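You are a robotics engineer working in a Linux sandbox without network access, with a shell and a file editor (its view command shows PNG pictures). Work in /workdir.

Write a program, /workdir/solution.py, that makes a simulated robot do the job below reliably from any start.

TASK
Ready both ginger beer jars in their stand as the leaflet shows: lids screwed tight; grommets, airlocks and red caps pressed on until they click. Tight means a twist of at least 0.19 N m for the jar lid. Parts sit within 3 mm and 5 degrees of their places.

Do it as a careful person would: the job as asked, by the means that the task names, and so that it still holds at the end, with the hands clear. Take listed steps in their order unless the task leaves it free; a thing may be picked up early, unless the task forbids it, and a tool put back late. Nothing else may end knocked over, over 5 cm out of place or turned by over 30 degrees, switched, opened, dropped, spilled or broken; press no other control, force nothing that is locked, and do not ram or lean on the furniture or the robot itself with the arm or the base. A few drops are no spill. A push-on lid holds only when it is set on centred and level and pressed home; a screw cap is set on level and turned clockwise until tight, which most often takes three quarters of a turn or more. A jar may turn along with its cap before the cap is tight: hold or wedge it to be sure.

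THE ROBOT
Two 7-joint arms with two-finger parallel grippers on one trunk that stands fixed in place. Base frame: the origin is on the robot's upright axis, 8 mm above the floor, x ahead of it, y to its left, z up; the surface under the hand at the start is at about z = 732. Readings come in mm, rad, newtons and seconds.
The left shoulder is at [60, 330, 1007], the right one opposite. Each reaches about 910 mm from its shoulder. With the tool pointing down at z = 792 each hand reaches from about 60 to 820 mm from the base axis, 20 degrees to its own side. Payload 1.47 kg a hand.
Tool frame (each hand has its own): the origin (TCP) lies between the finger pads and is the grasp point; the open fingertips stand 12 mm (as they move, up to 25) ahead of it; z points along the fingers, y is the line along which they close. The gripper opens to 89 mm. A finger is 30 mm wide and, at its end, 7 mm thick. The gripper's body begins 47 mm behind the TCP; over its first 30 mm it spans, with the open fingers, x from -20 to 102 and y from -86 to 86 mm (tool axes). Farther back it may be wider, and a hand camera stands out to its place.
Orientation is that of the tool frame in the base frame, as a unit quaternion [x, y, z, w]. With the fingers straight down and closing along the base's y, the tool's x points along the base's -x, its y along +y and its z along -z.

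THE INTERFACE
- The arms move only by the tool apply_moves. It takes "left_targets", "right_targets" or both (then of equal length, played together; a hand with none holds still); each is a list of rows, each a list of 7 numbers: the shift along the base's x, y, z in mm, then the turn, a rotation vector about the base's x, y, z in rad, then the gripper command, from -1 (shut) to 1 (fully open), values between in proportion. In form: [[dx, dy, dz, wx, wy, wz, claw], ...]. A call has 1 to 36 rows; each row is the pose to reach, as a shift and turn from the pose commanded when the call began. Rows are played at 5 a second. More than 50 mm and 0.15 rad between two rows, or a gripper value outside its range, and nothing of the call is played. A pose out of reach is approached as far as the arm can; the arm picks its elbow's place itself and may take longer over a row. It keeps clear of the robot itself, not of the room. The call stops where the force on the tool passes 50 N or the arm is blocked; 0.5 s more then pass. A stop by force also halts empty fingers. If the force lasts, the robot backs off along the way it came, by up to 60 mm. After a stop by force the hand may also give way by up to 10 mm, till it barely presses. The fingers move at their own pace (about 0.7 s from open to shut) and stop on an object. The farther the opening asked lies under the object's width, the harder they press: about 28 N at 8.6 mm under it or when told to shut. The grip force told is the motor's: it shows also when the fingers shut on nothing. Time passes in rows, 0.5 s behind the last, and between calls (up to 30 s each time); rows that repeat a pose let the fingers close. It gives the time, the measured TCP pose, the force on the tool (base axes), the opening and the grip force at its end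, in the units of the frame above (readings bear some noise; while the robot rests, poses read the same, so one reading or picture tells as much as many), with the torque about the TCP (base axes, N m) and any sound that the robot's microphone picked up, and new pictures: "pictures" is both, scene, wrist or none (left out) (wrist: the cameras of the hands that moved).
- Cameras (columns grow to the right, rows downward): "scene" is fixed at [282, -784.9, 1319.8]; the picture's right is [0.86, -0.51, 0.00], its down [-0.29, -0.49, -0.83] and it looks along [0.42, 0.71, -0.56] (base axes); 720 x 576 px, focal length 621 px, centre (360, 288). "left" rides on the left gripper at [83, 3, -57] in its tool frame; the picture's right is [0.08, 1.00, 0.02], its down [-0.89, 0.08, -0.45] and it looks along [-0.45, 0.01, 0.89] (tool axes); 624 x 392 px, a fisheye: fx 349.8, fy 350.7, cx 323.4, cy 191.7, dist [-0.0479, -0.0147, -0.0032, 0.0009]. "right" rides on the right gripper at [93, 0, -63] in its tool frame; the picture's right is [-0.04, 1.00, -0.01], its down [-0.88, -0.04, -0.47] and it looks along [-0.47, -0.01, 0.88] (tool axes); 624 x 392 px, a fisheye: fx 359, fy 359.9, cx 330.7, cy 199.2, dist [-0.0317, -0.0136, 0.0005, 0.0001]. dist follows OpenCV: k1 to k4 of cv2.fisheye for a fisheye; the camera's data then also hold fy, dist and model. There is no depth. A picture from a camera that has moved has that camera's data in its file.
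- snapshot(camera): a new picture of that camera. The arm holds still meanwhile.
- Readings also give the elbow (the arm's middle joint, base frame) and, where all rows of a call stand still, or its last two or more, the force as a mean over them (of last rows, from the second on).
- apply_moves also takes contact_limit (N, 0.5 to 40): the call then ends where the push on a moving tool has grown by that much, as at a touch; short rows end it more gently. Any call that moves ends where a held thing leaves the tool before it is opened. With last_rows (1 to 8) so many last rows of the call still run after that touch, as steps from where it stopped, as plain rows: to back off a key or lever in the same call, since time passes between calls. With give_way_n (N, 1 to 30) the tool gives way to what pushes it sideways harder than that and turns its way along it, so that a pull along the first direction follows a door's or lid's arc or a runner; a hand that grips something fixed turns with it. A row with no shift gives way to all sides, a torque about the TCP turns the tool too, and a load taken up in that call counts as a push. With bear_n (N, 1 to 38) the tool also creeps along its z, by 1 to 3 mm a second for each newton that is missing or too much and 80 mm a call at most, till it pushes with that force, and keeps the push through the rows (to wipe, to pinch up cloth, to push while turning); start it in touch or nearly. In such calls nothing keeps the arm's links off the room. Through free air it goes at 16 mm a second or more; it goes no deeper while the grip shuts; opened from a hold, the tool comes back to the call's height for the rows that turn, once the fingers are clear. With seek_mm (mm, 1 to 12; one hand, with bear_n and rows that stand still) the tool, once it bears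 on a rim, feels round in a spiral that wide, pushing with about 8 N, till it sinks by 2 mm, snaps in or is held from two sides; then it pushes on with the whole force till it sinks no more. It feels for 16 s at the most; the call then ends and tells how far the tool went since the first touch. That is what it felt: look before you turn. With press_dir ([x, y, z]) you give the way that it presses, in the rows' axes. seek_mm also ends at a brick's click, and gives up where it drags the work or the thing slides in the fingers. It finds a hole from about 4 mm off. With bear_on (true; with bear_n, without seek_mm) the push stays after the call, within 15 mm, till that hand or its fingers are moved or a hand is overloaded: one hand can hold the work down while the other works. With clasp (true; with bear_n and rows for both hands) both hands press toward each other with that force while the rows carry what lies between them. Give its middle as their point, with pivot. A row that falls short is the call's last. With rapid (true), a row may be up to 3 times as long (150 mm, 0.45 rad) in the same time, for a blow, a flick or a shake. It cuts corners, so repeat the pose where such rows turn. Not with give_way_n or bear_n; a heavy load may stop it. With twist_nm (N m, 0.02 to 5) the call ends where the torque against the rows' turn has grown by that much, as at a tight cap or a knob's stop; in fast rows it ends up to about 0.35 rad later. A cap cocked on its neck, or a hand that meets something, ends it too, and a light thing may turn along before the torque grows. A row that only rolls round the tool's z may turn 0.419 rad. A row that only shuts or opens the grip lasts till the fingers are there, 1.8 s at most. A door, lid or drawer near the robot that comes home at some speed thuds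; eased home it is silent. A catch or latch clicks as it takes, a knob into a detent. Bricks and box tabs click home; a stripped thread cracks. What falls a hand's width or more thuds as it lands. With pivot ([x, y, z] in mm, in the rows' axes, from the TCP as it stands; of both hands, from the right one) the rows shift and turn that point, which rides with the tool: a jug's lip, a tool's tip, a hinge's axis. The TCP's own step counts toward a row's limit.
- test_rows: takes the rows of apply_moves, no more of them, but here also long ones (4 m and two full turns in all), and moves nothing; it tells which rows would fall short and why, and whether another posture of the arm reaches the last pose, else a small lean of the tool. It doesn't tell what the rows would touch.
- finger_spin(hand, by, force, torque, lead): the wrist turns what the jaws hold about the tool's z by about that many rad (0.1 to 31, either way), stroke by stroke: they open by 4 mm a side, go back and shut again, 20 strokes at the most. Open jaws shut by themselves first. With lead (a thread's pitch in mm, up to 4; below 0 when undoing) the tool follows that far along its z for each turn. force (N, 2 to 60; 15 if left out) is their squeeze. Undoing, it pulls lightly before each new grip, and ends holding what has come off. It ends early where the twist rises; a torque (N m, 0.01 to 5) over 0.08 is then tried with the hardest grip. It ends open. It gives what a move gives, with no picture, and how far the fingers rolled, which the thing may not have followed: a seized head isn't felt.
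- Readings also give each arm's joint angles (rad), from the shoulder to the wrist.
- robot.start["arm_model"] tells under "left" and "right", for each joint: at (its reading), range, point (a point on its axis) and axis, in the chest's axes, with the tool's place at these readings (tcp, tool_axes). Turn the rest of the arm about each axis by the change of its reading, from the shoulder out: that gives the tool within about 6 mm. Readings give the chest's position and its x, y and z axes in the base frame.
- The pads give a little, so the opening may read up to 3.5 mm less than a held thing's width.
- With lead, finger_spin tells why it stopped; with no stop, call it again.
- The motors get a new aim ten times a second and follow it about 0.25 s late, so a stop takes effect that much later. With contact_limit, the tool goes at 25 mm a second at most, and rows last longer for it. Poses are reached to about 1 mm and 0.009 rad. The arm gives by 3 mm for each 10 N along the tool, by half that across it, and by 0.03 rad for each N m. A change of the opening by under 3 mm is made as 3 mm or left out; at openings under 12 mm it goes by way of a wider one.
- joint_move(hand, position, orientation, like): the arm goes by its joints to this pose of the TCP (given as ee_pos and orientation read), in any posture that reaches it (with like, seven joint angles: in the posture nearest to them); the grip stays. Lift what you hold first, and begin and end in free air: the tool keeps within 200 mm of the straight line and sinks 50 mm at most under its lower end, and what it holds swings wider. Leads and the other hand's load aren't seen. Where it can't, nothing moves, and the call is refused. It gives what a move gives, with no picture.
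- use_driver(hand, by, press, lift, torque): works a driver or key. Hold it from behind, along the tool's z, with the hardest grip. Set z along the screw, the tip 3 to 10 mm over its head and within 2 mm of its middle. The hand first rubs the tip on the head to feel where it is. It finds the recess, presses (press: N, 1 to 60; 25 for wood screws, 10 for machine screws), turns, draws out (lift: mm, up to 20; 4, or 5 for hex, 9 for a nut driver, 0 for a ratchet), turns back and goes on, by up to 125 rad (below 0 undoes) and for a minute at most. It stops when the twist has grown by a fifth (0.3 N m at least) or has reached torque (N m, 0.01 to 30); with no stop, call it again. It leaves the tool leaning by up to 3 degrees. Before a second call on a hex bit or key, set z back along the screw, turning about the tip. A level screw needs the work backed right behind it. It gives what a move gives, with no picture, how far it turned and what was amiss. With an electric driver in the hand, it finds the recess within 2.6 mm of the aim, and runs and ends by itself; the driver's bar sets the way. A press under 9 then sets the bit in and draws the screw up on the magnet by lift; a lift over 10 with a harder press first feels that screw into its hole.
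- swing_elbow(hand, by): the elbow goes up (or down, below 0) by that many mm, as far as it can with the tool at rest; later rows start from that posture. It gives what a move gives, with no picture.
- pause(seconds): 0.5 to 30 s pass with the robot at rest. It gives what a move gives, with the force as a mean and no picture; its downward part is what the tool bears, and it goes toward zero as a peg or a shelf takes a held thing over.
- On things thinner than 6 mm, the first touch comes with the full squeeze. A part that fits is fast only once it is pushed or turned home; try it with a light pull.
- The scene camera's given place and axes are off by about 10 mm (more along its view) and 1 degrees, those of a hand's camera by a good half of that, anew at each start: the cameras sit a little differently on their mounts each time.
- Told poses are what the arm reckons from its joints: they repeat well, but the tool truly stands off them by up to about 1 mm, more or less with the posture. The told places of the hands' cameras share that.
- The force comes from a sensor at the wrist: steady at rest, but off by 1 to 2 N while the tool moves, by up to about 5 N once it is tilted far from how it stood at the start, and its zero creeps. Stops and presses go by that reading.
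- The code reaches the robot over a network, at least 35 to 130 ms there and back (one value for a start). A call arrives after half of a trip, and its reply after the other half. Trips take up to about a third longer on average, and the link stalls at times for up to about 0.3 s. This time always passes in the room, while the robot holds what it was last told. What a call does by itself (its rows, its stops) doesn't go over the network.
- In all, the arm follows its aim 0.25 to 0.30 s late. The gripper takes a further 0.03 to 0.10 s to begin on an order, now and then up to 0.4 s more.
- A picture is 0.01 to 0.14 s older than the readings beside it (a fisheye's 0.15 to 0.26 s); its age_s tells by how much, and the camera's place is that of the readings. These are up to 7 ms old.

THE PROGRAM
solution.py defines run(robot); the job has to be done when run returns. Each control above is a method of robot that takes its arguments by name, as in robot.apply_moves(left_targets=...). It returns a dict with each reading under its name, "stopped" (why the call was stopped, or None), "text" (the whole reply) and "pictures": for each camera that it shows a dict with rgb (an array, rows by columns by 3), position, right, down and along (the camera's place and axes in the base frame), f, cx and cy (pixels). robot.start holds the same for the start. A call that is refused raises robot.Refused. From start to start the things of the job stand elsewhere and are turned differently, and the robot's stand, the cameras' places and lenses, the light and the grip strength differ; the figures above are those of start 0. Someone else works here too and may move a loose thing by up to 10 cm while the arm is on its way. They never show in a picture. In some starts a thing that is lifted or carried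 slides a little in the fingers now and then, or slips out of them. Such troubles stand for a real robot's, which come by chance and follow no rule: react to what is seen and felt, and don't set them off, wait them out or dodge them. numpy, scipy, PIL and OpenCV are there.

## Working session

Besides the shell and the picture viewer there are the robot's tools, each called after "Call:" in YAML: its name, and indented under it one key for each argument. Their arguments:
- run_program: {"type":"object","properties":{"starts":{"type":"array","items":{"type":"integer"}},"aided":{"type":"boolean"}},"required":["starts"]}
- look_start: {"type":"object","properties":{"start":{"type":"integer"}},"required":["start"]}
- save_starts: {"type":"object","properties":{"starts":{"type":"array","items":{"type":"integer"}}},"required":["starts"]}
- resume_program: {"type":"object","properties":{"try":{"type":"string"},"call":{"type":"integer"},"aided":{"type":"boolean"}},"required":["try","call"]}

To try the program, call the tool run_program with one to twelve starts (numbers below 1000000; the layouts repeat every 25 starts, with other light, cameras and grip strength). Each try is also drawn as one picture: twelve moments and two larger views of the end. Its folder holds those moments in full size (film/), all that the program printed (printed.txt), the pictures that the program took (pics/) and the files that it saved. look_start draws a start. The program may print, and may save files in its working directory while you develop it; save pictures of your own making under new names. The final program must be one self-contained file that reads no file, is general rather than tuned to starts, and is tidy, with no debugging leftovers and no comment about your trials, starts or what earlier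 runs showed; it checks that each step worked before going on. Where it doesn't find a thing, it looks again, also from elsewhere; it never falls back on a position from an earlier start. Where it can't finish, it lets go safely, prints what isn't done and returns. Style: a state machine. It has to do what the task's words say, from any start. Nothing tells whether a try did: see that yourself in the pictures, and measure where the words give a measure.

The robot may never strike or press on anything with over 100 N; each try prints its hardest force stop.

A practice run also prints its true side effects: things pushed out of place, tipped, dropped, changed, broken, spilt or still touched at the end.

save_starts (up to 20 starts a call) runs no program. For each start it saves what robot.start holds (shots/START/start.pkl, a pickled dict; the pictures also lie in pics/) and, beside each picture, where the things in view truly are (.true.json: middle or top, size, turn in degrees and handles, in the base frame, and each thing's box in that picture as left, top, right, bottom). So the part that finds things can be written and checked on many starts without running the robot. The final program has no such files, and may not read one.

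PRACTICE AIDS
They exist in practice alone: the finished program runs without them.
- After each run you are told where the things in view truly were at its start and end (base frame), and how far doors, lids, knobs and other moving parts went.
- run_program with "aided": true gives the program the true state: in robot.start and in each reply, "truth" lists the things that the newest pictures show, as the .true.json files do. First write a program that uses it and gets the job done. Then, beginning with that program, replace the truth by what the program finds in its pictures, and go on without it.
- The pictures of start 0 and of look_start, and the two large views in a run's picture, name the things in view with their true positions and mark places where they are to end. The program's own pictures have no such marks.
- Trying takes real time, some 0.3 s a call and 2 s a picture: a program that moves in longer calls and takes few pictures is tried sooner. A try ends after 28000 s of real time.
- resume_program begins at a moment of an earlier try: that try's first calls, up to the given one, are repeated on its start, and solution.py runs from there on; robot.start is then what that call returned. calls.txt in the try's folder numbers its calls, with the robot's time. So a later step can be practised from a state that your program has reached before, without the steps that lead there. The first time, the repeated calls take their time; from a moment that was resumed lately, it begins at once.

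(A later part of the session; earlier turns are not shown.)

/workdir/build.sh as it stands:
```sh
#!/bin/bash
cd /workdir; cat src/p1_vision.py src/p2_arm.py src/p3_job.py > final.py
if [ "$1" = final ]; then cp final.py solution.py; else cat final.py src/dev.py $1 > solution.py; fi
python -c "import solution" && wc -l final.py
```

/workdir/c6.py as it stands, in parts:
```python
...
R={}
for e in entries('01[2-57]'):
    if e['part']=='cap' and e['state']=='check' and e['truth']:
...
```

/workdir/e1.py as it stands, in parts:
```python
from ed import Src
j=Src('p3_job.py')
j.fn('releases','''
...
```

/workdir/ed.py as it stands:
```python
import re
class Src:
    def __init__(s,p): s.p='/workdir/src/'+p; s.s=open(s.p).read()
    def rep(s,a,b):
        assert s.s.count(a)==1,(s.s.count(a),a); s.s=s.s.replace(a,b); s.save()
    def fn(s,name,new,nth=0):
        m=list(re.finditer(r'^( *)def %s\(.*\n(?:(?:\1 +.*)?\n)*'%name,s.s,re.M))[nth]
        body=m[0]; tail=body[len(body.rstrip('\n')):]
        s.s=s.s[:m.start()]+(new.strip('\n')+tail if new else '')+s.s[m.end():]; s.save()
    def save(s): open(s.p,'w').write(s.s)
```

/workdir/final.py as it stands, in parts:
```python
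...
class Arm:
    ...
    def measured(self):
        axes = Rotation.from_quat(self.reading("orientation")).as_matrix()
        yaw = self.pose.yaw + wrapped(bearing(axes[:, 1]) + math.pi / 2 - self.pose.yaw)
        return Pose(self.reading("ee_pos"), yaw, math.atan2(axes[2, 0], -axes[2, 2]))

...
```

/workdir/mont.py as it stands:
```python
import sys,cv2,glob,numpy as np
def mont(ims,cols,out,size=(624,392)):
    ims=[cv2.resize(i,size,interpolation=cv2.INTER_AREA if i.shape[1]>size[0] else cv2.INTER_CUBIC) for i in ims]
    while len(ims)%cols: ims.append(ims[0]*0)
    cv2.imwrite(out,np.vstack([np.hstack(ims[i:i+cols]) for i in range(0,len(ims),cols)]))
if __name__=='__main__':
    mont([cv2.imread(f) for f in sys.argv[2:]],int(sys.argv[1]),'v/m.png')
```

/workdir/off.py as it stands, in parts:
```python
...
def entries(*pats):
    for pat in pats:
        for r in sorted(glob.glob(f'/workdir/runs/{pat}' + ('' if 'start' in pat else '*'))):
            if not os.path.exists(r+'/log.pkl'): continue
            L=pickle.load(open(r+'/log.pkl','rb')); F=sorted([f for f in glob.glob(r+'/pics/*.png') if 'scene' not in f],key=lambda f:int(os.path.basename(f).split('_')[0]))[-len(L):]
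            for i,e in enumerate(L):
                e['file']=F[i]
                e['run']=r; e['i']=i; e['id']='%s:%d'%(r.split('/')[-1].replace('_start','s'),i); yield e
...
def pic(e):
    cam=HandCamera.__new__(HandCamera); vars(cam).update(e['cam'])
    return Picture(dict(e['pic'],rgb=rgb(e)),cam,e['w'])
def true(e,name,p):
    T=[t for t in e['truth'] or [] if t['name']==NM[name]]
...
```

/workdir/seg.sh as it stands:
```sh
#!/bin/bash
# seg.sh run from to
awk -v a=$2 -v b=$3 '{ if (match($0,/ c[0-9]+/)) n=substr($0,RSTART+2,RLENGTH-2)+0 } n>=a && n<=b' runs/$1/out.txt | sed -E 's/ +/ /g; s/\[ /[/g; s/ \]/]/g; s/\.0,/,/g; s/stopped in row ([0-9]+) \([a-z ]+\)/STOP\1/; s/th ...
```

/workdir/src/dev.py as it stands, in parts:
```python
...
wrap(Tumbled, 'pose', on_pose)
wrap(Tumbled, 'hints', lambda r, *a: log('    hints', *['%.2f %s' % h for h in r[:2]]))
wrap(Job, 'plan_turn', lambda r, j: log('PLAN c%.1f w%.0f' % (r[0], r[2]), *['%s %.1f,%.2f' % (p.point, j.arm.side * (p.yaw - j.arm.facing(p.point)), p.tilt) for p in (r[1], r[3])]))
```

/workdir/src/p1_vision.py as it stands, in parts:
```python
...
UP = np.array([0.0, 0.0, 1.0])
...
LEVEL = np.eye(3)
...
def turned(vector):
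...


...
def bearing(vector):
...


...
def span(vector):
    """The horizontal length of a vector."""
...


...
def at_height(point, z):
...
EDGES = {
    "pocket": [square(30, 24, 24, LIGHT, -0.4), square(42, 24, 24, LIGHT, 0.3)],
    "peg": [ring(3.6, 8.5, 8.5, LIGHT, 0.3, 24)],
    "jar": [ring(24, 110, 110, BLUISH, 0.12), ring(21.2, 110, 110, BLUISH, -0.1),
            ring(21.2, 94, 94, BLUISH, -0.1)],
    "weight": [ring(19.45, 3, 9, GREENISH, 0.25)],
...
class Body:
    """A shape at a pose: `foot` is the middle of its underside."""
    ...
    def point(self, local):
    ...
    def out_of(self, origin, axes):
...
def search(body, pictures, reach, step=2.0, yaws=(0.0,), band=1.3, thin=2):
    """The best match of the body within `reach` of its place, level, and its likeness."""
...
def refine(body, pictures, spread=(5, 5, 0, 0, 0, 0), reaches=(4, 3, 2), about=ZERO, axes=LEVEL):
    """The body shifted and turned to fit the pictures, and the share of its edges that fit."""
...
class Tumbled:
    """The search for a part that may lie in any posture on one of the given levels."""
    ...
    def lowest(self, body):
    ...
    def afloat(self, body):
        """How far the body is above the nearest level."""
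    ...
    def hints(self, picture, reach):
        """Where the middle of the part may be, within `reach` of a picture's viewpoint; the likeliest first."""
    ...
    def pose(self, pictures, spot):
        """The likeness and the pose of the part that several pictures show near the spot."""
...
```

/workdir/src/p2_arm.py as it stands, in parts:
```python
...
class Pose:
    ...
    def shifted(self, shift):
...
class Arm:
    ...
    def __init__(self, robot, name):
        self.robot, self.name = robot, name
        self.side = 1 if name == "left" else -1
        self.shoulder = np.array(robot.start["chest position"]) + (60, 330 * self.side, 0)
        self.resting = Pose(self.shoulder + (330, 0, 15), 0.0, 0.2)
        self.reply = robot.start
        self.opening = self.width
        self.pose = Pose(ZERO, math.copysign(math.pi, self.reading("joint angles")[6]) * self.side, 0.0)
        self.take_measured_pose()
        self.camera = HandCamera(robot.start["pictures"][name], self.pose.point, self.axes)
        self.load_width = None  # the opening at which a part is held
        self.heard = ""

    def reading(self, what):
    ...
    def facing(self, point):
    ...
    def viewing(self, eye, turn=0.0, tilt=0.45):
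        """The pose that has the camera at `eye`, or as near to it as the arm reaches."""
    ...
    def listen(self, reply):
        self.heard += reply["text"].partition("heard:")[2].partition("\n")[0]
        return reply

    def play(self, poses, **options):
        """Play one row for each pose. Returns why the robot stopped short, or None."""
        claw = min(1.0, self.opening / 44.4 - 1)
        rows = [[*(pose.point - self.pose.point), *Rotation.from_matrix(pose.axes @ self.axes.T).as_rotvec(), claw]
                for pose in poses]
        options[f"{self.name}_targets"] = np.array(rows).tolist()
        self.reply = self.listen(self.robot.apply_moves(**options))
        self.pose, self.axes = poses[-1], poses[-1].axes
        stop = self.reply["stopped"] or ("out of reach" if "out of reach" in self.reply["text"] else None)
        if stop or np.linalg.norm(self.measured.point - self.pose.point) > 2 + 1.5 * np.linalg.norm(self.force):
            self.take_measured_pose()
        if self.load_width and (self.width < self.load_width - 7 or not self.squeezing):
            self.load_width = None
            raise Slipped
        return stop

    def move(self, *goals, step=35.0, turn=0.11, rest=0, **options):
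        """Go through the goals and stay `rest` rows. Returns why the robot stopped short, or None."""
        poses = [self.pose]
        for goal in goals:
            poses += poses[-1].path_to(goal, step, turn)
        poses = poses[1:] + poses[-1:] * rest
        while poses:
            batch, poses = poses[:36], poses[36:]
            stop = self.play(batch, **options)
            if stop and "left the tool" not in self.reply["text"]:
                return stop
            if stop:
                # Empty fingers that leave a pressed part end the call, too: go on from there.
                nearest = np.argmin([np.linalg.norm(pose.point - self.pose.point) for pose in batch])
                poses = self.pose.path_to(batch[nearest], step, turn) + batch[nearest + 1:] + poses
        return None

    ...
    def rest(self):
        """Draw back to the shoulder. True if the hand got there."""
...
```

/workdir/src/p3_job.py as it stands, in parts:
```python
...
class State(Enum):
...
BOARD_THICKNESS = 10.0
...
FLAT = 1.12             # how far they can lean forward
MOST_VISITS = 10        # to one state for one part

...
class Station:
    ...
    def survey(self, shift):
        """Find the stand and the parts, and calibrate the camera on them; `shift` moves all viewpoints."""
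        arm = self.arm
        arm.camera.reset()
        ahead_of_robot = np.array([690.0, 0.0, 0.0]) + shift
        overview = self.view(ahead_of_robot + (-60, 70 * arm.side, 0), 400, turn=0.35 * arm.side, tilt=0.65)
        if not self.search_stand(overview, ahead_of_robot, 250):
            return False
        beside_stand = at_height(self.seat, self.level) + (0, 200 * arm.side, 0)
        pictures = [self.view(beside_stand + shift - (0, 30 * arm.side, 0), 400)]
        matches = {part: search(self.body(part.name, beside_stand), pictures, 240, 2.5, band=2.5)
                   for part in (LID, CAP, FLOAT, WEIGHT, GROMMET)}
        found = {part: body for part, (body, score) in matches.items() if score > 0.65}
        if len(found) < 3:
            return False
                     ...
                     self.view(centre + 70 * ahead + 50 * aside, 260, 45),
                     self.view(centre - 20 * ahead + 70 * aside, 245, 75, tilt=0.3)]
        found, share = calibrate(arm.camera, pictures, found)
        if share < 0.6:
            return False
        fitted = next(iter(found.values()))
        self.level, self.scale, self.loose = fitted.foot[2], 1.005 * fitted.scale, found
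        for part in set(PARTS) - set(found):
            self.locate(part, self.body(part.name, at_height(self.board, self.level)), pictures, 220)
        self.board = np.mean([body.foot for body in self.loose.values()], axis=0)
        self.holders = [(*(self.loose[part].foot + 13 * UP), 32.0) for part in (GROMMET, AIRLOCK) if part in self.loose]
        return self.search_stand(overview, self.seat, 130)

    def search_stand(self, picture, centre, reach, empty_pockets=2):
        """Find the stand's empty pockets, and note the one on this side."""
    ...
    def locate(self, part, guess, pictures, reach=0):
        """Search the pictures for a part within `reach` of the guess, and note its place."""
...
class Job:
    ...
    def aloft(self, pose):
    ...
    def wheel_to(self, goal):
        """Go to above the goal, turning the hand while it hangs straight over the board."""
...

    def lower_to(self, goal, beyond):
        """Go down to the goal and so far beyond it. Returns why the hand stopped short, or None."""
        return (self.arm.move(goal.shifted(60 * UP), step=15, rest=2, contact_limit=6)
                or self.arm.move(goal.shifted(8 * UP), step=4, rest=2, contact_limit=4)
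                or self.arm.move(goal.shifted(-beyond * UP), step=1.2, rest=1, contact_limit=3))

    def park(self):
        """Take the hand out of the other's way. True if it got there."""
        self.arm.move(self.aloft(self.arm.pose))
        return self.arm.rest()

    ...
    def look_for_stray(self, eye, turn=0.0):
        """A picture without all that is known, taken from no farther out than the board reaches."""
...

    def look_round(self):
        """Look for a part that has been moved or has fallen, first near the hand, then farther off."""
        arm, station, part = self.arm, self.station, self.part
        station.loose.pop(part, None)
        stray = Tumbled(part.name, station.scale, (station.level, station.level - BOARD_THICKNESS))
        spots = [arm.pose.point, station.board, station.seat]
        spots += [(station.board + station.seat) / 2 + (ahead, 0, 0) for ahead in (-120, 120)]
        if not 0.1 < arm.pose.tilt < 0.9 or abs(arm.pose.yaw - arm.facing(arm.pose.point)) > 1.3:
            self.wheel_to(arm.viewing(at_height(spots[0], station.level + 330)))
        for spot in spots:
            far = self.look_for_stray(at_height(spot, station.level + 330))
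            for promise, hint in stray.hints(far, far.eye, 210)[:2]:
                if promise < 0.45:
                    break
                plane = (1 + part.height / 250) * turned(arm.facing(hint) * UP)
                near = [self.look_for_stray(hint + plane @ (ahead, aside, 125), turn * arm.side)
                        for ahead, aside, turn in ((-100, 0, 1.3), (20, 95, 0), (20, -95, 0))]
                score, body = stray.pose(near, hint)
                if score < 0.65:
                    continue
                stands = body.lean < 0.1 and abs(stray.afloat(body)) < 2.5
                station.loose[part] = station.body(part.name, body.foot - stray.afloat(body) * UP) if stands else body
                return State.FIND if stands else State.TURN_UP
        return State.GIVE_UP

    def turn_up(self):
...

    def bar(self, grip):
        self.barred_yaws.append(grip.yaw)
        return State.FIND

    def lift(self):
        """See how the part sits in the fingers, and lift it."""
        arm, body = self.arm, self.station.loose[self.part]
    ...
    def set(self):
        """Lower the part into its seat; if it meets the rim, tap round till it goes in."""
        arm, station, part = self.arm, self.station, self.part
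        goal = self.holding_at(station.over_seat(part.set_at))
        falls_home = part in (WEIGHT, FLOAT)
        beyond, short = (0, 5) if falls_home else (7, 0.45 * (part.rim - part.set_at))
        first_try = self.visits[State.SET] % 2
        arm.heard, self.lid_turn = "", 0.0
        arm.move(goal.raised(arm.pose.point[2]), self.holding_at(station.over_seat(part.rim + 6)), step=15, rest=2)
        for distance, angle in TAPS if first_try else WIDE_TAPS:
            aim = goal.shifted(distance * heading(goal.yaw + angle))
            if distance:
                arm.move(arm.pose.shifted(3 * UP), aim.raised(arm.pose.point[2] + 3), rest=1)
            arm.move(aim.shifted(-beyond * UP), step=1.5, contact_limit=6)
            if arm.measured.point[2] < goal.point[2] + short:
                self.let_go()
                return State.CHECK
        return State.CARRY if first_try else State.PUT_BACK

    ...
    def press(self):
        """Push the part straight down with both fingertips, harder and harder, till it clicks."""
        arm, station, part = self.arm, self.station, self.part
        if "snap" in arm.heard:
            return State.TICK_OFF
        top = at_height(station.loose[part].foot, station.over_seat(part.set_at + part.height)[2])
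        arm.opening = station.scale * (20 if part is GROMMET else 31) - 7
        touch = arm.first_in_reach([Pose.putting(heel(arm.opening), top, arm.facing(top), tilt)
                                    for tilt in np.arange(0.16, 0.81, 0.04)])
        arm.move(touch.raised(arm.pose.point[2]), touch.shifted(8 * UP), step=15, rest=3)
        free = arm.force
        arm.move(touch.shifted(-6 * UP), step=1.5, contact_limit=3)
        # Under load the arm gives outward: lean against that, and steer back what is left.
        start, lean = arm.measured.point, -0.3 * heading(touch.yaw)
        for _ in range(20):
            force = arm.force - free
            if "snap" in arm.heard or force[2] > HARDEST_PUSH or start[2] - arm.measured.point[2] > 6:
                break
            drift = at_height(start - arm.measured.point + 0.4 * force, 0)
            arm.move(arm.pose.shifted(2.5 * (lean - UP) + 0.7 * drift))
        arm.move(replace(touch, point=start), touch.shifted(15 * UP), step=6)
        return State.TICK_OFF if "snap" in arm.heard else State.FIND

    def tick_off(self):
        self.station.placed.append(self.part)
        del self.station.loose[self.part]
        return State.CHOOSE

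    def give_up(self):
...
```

```bash
cd /workdir && cat > c7.py <<'EOF'
from off import *
for e in entries('01[2-57]'):
    if e['part']=='float' and e['state']=='check' and e['truth']:
        a,b=true(e,'float',e['seat']),true(e,'airlock',e['seat'])
        d=np.subtract(a['centre'],b['centre']); P=pic(e); y=bearing(P.tool[:,0]); R=turned(y*UP)
        if span(d)>1.5: print(e['id'],e['hand'][0],'c%d'%e['n'],(d@R)[:2],'seat err',((e['seat']-b['centre'])@R)[:2],'s %.3f'%e['scale'],a['size'],b['size'])
EOF
python c7.py
```

```text
012s0:85 r c448 [-80.4 -62.5] seat err [-78.1 -61.9] s 0.960 [19.0, 19.0, 29.0] [31.0, 31.0, 65.0]
012s3:77 l c484 [ 1.  -1.7] seat err [-0.3  0.3] s 0.952 [19.0, 19.0, 29.0] [31.0, 31.0, 65.0]
014s14:66 l c428 [-1.1  1.7] seat err [-0.4 -0. ] s 0.963 [19.0, 19.0, 29.0] [31.0, 31.0, 65.0]
014s14:71 r c447 [-2.7  1.7] seat err [-0.4 -1. ] s 0.958 [19.0, 19.0, 29.0] [31.0, 31.0, 65.0]
014s17:77 r c447 [-2.   0.4] seat err [-0.5 -0.5] s 0.955 [19.0, 19.0, 29.0] [31.0, 31.0, 65.0]
014s19:76 l c502 [-0.1 -2.2] seat err [-0.4 -0.1] s 0.952 [19.0, 19.0, 28.0] [30.0, 30.0, 64.0]
014s29:71 r c453 [-0.1 -2.2] seat err [0.3 0.1] s 0.955 [19.0, 19.0, 29.0] [31.0, 31.0, 65.0]
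014s34:82 l c603 [-2.2  0.6] seat err [-0.5  1.5] s 0.982 [20.0, 20.0, 29.0] [31.0, 31.0, 67.0]
015s12:66 l c444 [-1.8 -1. ] seat err [-0.7  0.9] s 1.018 [20.0, 20.0, 30.0] [32.0, 32.0, 69.0]
015s20:88 l c606 [2.2 0.2] seat err [-0.1 -0.4] s 0.947 [19.0, 19.0, 28.0] [30.0, 30.0, 64.0]
015s20:89 l c608 [2.2 0.2] seat err [-0.1 -0.4] s 0.947 [19.0, 19.0, 28.0] [30.0, 30.0, 64.0]
015s34:98 r c674 [ 1.7 -1. ] seat err [ 0.5 -0.3] s 0.985 [20.0, 20.0, 29.0] [31.0, 31.0, 67.0]
017s11:116 l c721 [-1.9 -0.6] seat err [ 0.1 -0.3] s 1.011 [20.0, 20.0, 30.0] [32.0, 32.0, 69.0]
017s8:109 l c451 [-2.8  2.2] seat err [-0.6  0.4] s 1.024 [20.0, 20.0, 31.0] [33.0, 33.0, 70.0]
```

```bash
cd /workdir && cat > c7.py <<'EOF'
from off import *
rows=[]; last={}
for e in entries('01[457]'):
    if e['part']!='float' or not e['truth']: continue
    if e['state']=='carry': last=e
    if e['state']=='check' and last:
        a,b=true(e,'float',e['seat']),true(e,'airlock',e['seat']); P=pic(last); R=turned(bearing(P.tool[:,0])*UP)
        h=Body(EDGES['float'],*e['held'],e['scale']).out_of(P.tcp,P.tool); t=true(last,'float',P.tcp)
        d=np.subtract(a['centre'],b['centre'])@R; se=(e['seat']-b['centre'])@R; he=(t['centre']-h.point(15*UP))@R
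        Q=pic(e); fb=refine(search(Body(EDGES['float'],e['seat']+142*e['scale']*UP,LEVEL,e['scale']),[Q],8,1.)[0],[Q])[0]; ve=(fb.foot-e['seat'])@R
        rows.append([*d[:2],*se[:2],*he,t['tilt'],*ve[:2]]); last={}
        if span(d)>2: print(e['id'],np.array(rows[-1]))
A=np.array(rows); np.set_printoptions(precision=2); print(A.mean(0),A.std(0)); print('resid',(A[:,:2]-A[:,2:4]-A[:,4:6]).mean(0),(A[:,:2]-A[:,2:4]-A[:,4:6]).std(0),'vis',(A[:,:2]-A[:,8:]).mean(0),(A[:,:2]-A[:,8:]).std(0))
EOF
python c7.py; ./seg.sh 017_start8 444 451 | cut -c1-150
```

```text
014s14:71 [-2.7  1.7 -0.4 -1.  -0.3  0.2 -0.7  0.  -1.5  2.2]
014s19:76 [-0.1 -2.2 -0.4 -0.1 -0.1  0.   0.4  0.   1.7 -2.3]
014s29:71 [-0.1 -2.2  0.3  0.1 -0.8  0.5 -0.3  0.   0.5 -2. ]
014s34:82 [-2.2  0.6 -0.5  1.5  0.6 -1.5  1.9  1.  -0.7  0.4]
015s20:88 [ 2.2  0.3 -0.1 -0.4  4.3  1.9  5.2 89.  -6.4  0.1]
017s8:109 [-2.8  2.2 -0.6  0.4 -1.2  0.5 -1.7  0.  -0.7  1.6]
[-0.42  0.06  0.17 -0.11 -0.22  0.11  0.1   2.5   0.14  0.21] [ 1.13  1.    0.57  0.69  0.93  0.68  1.13 14.23  1.32  0.9 ]
resid [-0.37  0.06] [1.05 1.08] vis [-0.57 -0.15] [1.64 0.49]
 pic 108 c444 [658, 136, 974.0] y41 t0 [959, 990.0]
 refine float 0.68 [658.7 135. 960.3] yaw -19.2 lean 0.2 err [0.7 -1.] 
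HELD left float err [1. -0.8 1.6] tt 0
 search lid 0.95 [706.8 120.4 864.2] yaw 0.0 lean 0.0 err [-0.2 1.4] 
 refine lid 0.90 [706.5 119.5 864.2] yaw -0.0 lean 0.0 err [-0.5 0.5] 
STATE left float set c444 t982
 c445 l 7 [702.9 120.8 999.7] F [-0.2 0.1 -0.2] w 20.5 27.6 
 c446 l 18 [702.9 120.6 974.2] F [0.1 0.1 -0.4] w 20.5 27.8 
SETZ float -0.1
 c447 l 1 [702.9 120.8 974.5] F [0.1 0.3 -0.5] w 20.5 28.6 
 c448 l 2 [702.9 120.8 974.5] F [0.2 0.1 -0.4] w 30.4 0.0 
STATE left float check c448 t991
 c449 l 3 [702.6 120.7 998.5] F [-0.2 0. -1.] w 30.4 0.0 
 c450 l 5 [674.4 130. 1013.2] F [-0.1 0.1 -0.8] w 88.1 0.0 
 pic 109 c451 [705, 122, 924.0] y36 t0 [909, 940.0]
 search float 0.72 [705.5 121.5 910.1] yaw 0.0 lean 0.0 err [0.5 -0.5] 
 refine float 0.72 [706.4 121.2 910.1] yaw -0.0 lean 0.0 err [1.4 -0.8] 
STATE left float tick_off c451 t994
STATE left float choose c451 t994
STATE left cap find c451 t994
```

```bash
cd /workdir && python - <<'EOF'
from ed import *
s=Src('p3_job.py')
s.rep("if not self.search_stand(overview, ahead_of_robot, 250):","if not self.search_stand(overview, ahead_of_robot - (100, 0, 0), 250):")
s.rep('''            self.locate(part, self.body(part.name, at_height(self.board, self.level)), pictures, 220)
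''','''            guess = self.body(part.name, at_height(self.board, self.level))
            if not self.locate(part, guess, pictures, 200):
                self.locate(part, guess, [overview], 200)
''')
s.rep('''    def lower_to(self, goal, beyond):''','''    def unwind(self):
        """Turn the hand to face forward again, if it doesn't."""
        arm = self.arm
        if not 0.1 < arm.pose.tilt < 0.9 or abs(arm.pose.yaw - arm.facing(arm.pose.point)) > 1.3:
            self.wheel_to(arm.viewing(at_height(arm.pose.point, self.station.level + 330)))

    def lower_to(self, goal, beyond):''')
s.rep('''        self.arm.move(self.aloft(self.arm.pose))
        return self.arm.rest()''','''        self.unwind()
        self.arm.move(self.aloft(self.arm.pose))
        return self.arm.rest()''')
s.fn('look_round','''
    def look_round(self):
        """Look for a part that has been moved or has fallen, first near the hand, then farther off."""
        arm, station, part = self.arm, self.station, self.part
        station.loose.pop(part, None)
        stray = Tumbled(part.name, station.scale, (station.level, station.level - BOARD_THICKNESS))
        spots = [arm.pose.point, station.board, station.seat]
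        spots += [(station.board + station.seat) / 2 + (ahead, 0, 0) for ahead in (100, -100)]
        self.unwind()
        for spot in filter(in_range, spots):
            for hint in stray.hints(self.look_for_stray(at_height(spot, station.level + 330)), 210)[:2]:
                plane = (1 + part.height / 250) * turned(arm.facing(hint) * UP)
                near = [self.look_for_stray(hint + plane @ (ahead, aside, 125), turn * arm.side)
                        for ahead, aside, turn in ((-100, 0, 1.3), (20, 95, 0), (20, -95, 0))]
                score, body = stray.pose(near, hint)
                if score < 0.65:
                    continue
                if body.lean > 0.2 or abs(stray.afloat(body)) > 2.5:
                    station.loose[part] = body
                    return State.TURN_UP
                floor = stray.lowest(body) - stray.afloat(body)
                station.loose[part] = station.body(part.name, at_height(body.point(stray.middle), floor))
                return State.FIND
        return State.GIVE_UP
''')
s.fn('bar','''
    def bar(self, grip):
        """Shun a grip that has failed. Every other time, make sure that the part still stands."""
        self.barred_yaws.append(grip.yaw)
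        return State.FIND if len(self.barred_yaws) % 2 else State.LOOK_ROUND
''')
s.rep('''            arm.move(aim.shifted(-beyond * UP), step=1.5, contact_limit=6)
''','''            if not arm.move(aim.shifted(-beyond * UP), step=1.5, contact_limit=6) and not falls_home:
                break
''')
s.rep('arm.heard, self.lid_turn = "", 0.0','arm.clicks, self.lid_turn = 0, 0.0')
s.s=s.s.replace('"snap" in arm.heard','arm.clicks > 0'); s.save()
s.rep("MOST_VISITS = 10 ","MOST_VISITS = 14 ")
s=Src('p2_arm.py')
s.rep('''        self.heard = ""
''','''        self.clicks = 0         # how many more parts were heard to snap in than to pop out
''')
s.rep('''        self.heard += reply["text"].partition("heard:")[2].partition("\\n")[0]
''','''        sounds = reply["text"].partition("heard:")[2].partition("\\n")[0]
        self.clicks += sounds.count("snap") - sounds.count("pop")
''')
s.rep('''        options[f"{self.name}_targets"] = np.array(rows).tolist()
''','''        # A stop can leave the hand askew; then the first turn takes several rows.
        rows[:1] = np.linspace([0] * 6 + [claw], rows[0], 2 + int(np.linalg.norm(rows[0][3:6]) / 0.149))[1:]
        options[f"{self.name}_targets"] = np.array(rows).tolist()
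''')
s.rep("batch, poses = poses[:36], poses[36:]","batch, poses = poses[:30], poses[30:]")
s=Src('dev.py')
s.rep("*['%.2f %s' % h for h in r[:2]]","*r[:2]")
EOF
grep -h "SETZ" runs/01[457]*/out.txt | awk '{k=$2; if(!(k in lo)||$3<lo[k])lo[k]=$3; if(!(k in hi)||$3>hi[k])hi[k]=$3} END{for(k in lo)print k,lo[k],hi[k]}'; grep -h -B1 "SETZ" runs/01[457]*/out.txt | grep -v "^--" | paste - - | grep -v "stopped in" | grep -vE "SETZ (float|weight)" | cut -c1-200; grep -c "pop" runs/01[2-7]*/out.txt | grep -v ":0"
```

```text
jar -3.3 1.1
cap -156.2 3.2
weight -1.1 2.0
lid -101.7 2.1
airlock -1.6 0.9
grommet -112.0 0.9
float -171.5 4.7
   c738 l 14 [719.7 -99.4 941.5] F [-1.1  1.3  7.5] T [-0.11, -0.19, -0.02] w 35.6 28.2 j [ 0.9  0.1 -0.1  0.8] el [ 197. 1150.] 	SETZ cap 1.0
runs/012_start0/out.txt:1
runs/015_start20/out.txt:1
runs/015_start34/out.txt:1
```

```bash
cd /workdir && python - <<'EOF'
from ed import *
s=Src('p3_job.py')
s.rep('''            if not arm.move(aim.shifted(-beyond * UP), step=1.5, contact_limit=6) and not falls_home:
                break
            if arm.measured.point[2] < goal.point[2] + short:
''','''            arm.move(aim.shifted(-beyond * UP), step=1.5, contact_limit=6)
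            excess = arm.measured.point[2] - goal.point[2]
            if excess < -6:
                break   # nothing bears the part here
            if excess < short:
''')
EOF
./build.sh; grep -B3 -A2 "pop" runs/015_start20/out.txt runs/012_start0/out.txt -h | sed -E 's/ +/ /g; s/ j \[[^]]*\] el \[[^]]*\]//; s/ T \[[^]]*\]//' | cut -c1-150
```

```text
1580 final.py
 refine lid 1.00 [ 721.6 -100.2 842.6] yaw 0.0 lean 0.0 err [-0.4 -0.2] 
STATE left cap set c670 t1130
 c671 l 7 [719.6 -97.3 957.7] F [-1.1 2.4 3.6] w 35.6 27.3 
 c672 l 14 [718.7 -99.2 951.2] F [-0.6 0.8 1. ] w 35.6 26.9 heard: pop | stopped in row 9 (left hand): the force on the tool changed by as much as was
 c673 l 3 [719.2 -97.8 953.1] F [-0.5 1. -0.2] w 35.6 27.2 
 c674 l 14 [719.3 -98.7 950.9] F [-0.6 0.6 1.2] w 35.6 27.2 stopped in row 8 (left hand): the force on the tool changed by as much as was asked; the c
--
 search lid 0.91 [ 624.4 -188.3 838.3] yaw 0.0 lean 0.0 err [ 0.4 -0.3] 
 refine lid 1.00 [ 625.1 -187.9 838.3] yaw 0.0 lean 0.0 err [1.1 0.1] 
STATE right float set c440 t731
 c441 r 7 [ 618.3 -190.4 934.3] F [ 0.5 -0.1 0.1] w 19.2 27.7 heard: pop, thud
 pic 84 c442 [623.0, -189.0, 917.0] y-44 t0 [902.0, 931.0]
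 c443 r 15 [ 618.5 -190.3 911.6] F [0.5 0. 0.3] w 19.2 27.6 
```

```bash
cd /workdir && python - <<'EOF'
from ed import *
s=Src('p3_job.py')
s.rep('arm.clicks, self.lid_turn = 0, 0.0','arm.clicks, self.lid_turn = min(arm.clicks, 0), 0.0')
s.rep('''        del self.station.loose[self.part]
''','''        del self.station.loose[self.part]
        self.arm.clicks = min(self.arm.clicks, 0)   # what has popped out has to snap in with the next part
''')
EOF
./build.sh
```

```text
1581 final.py
```

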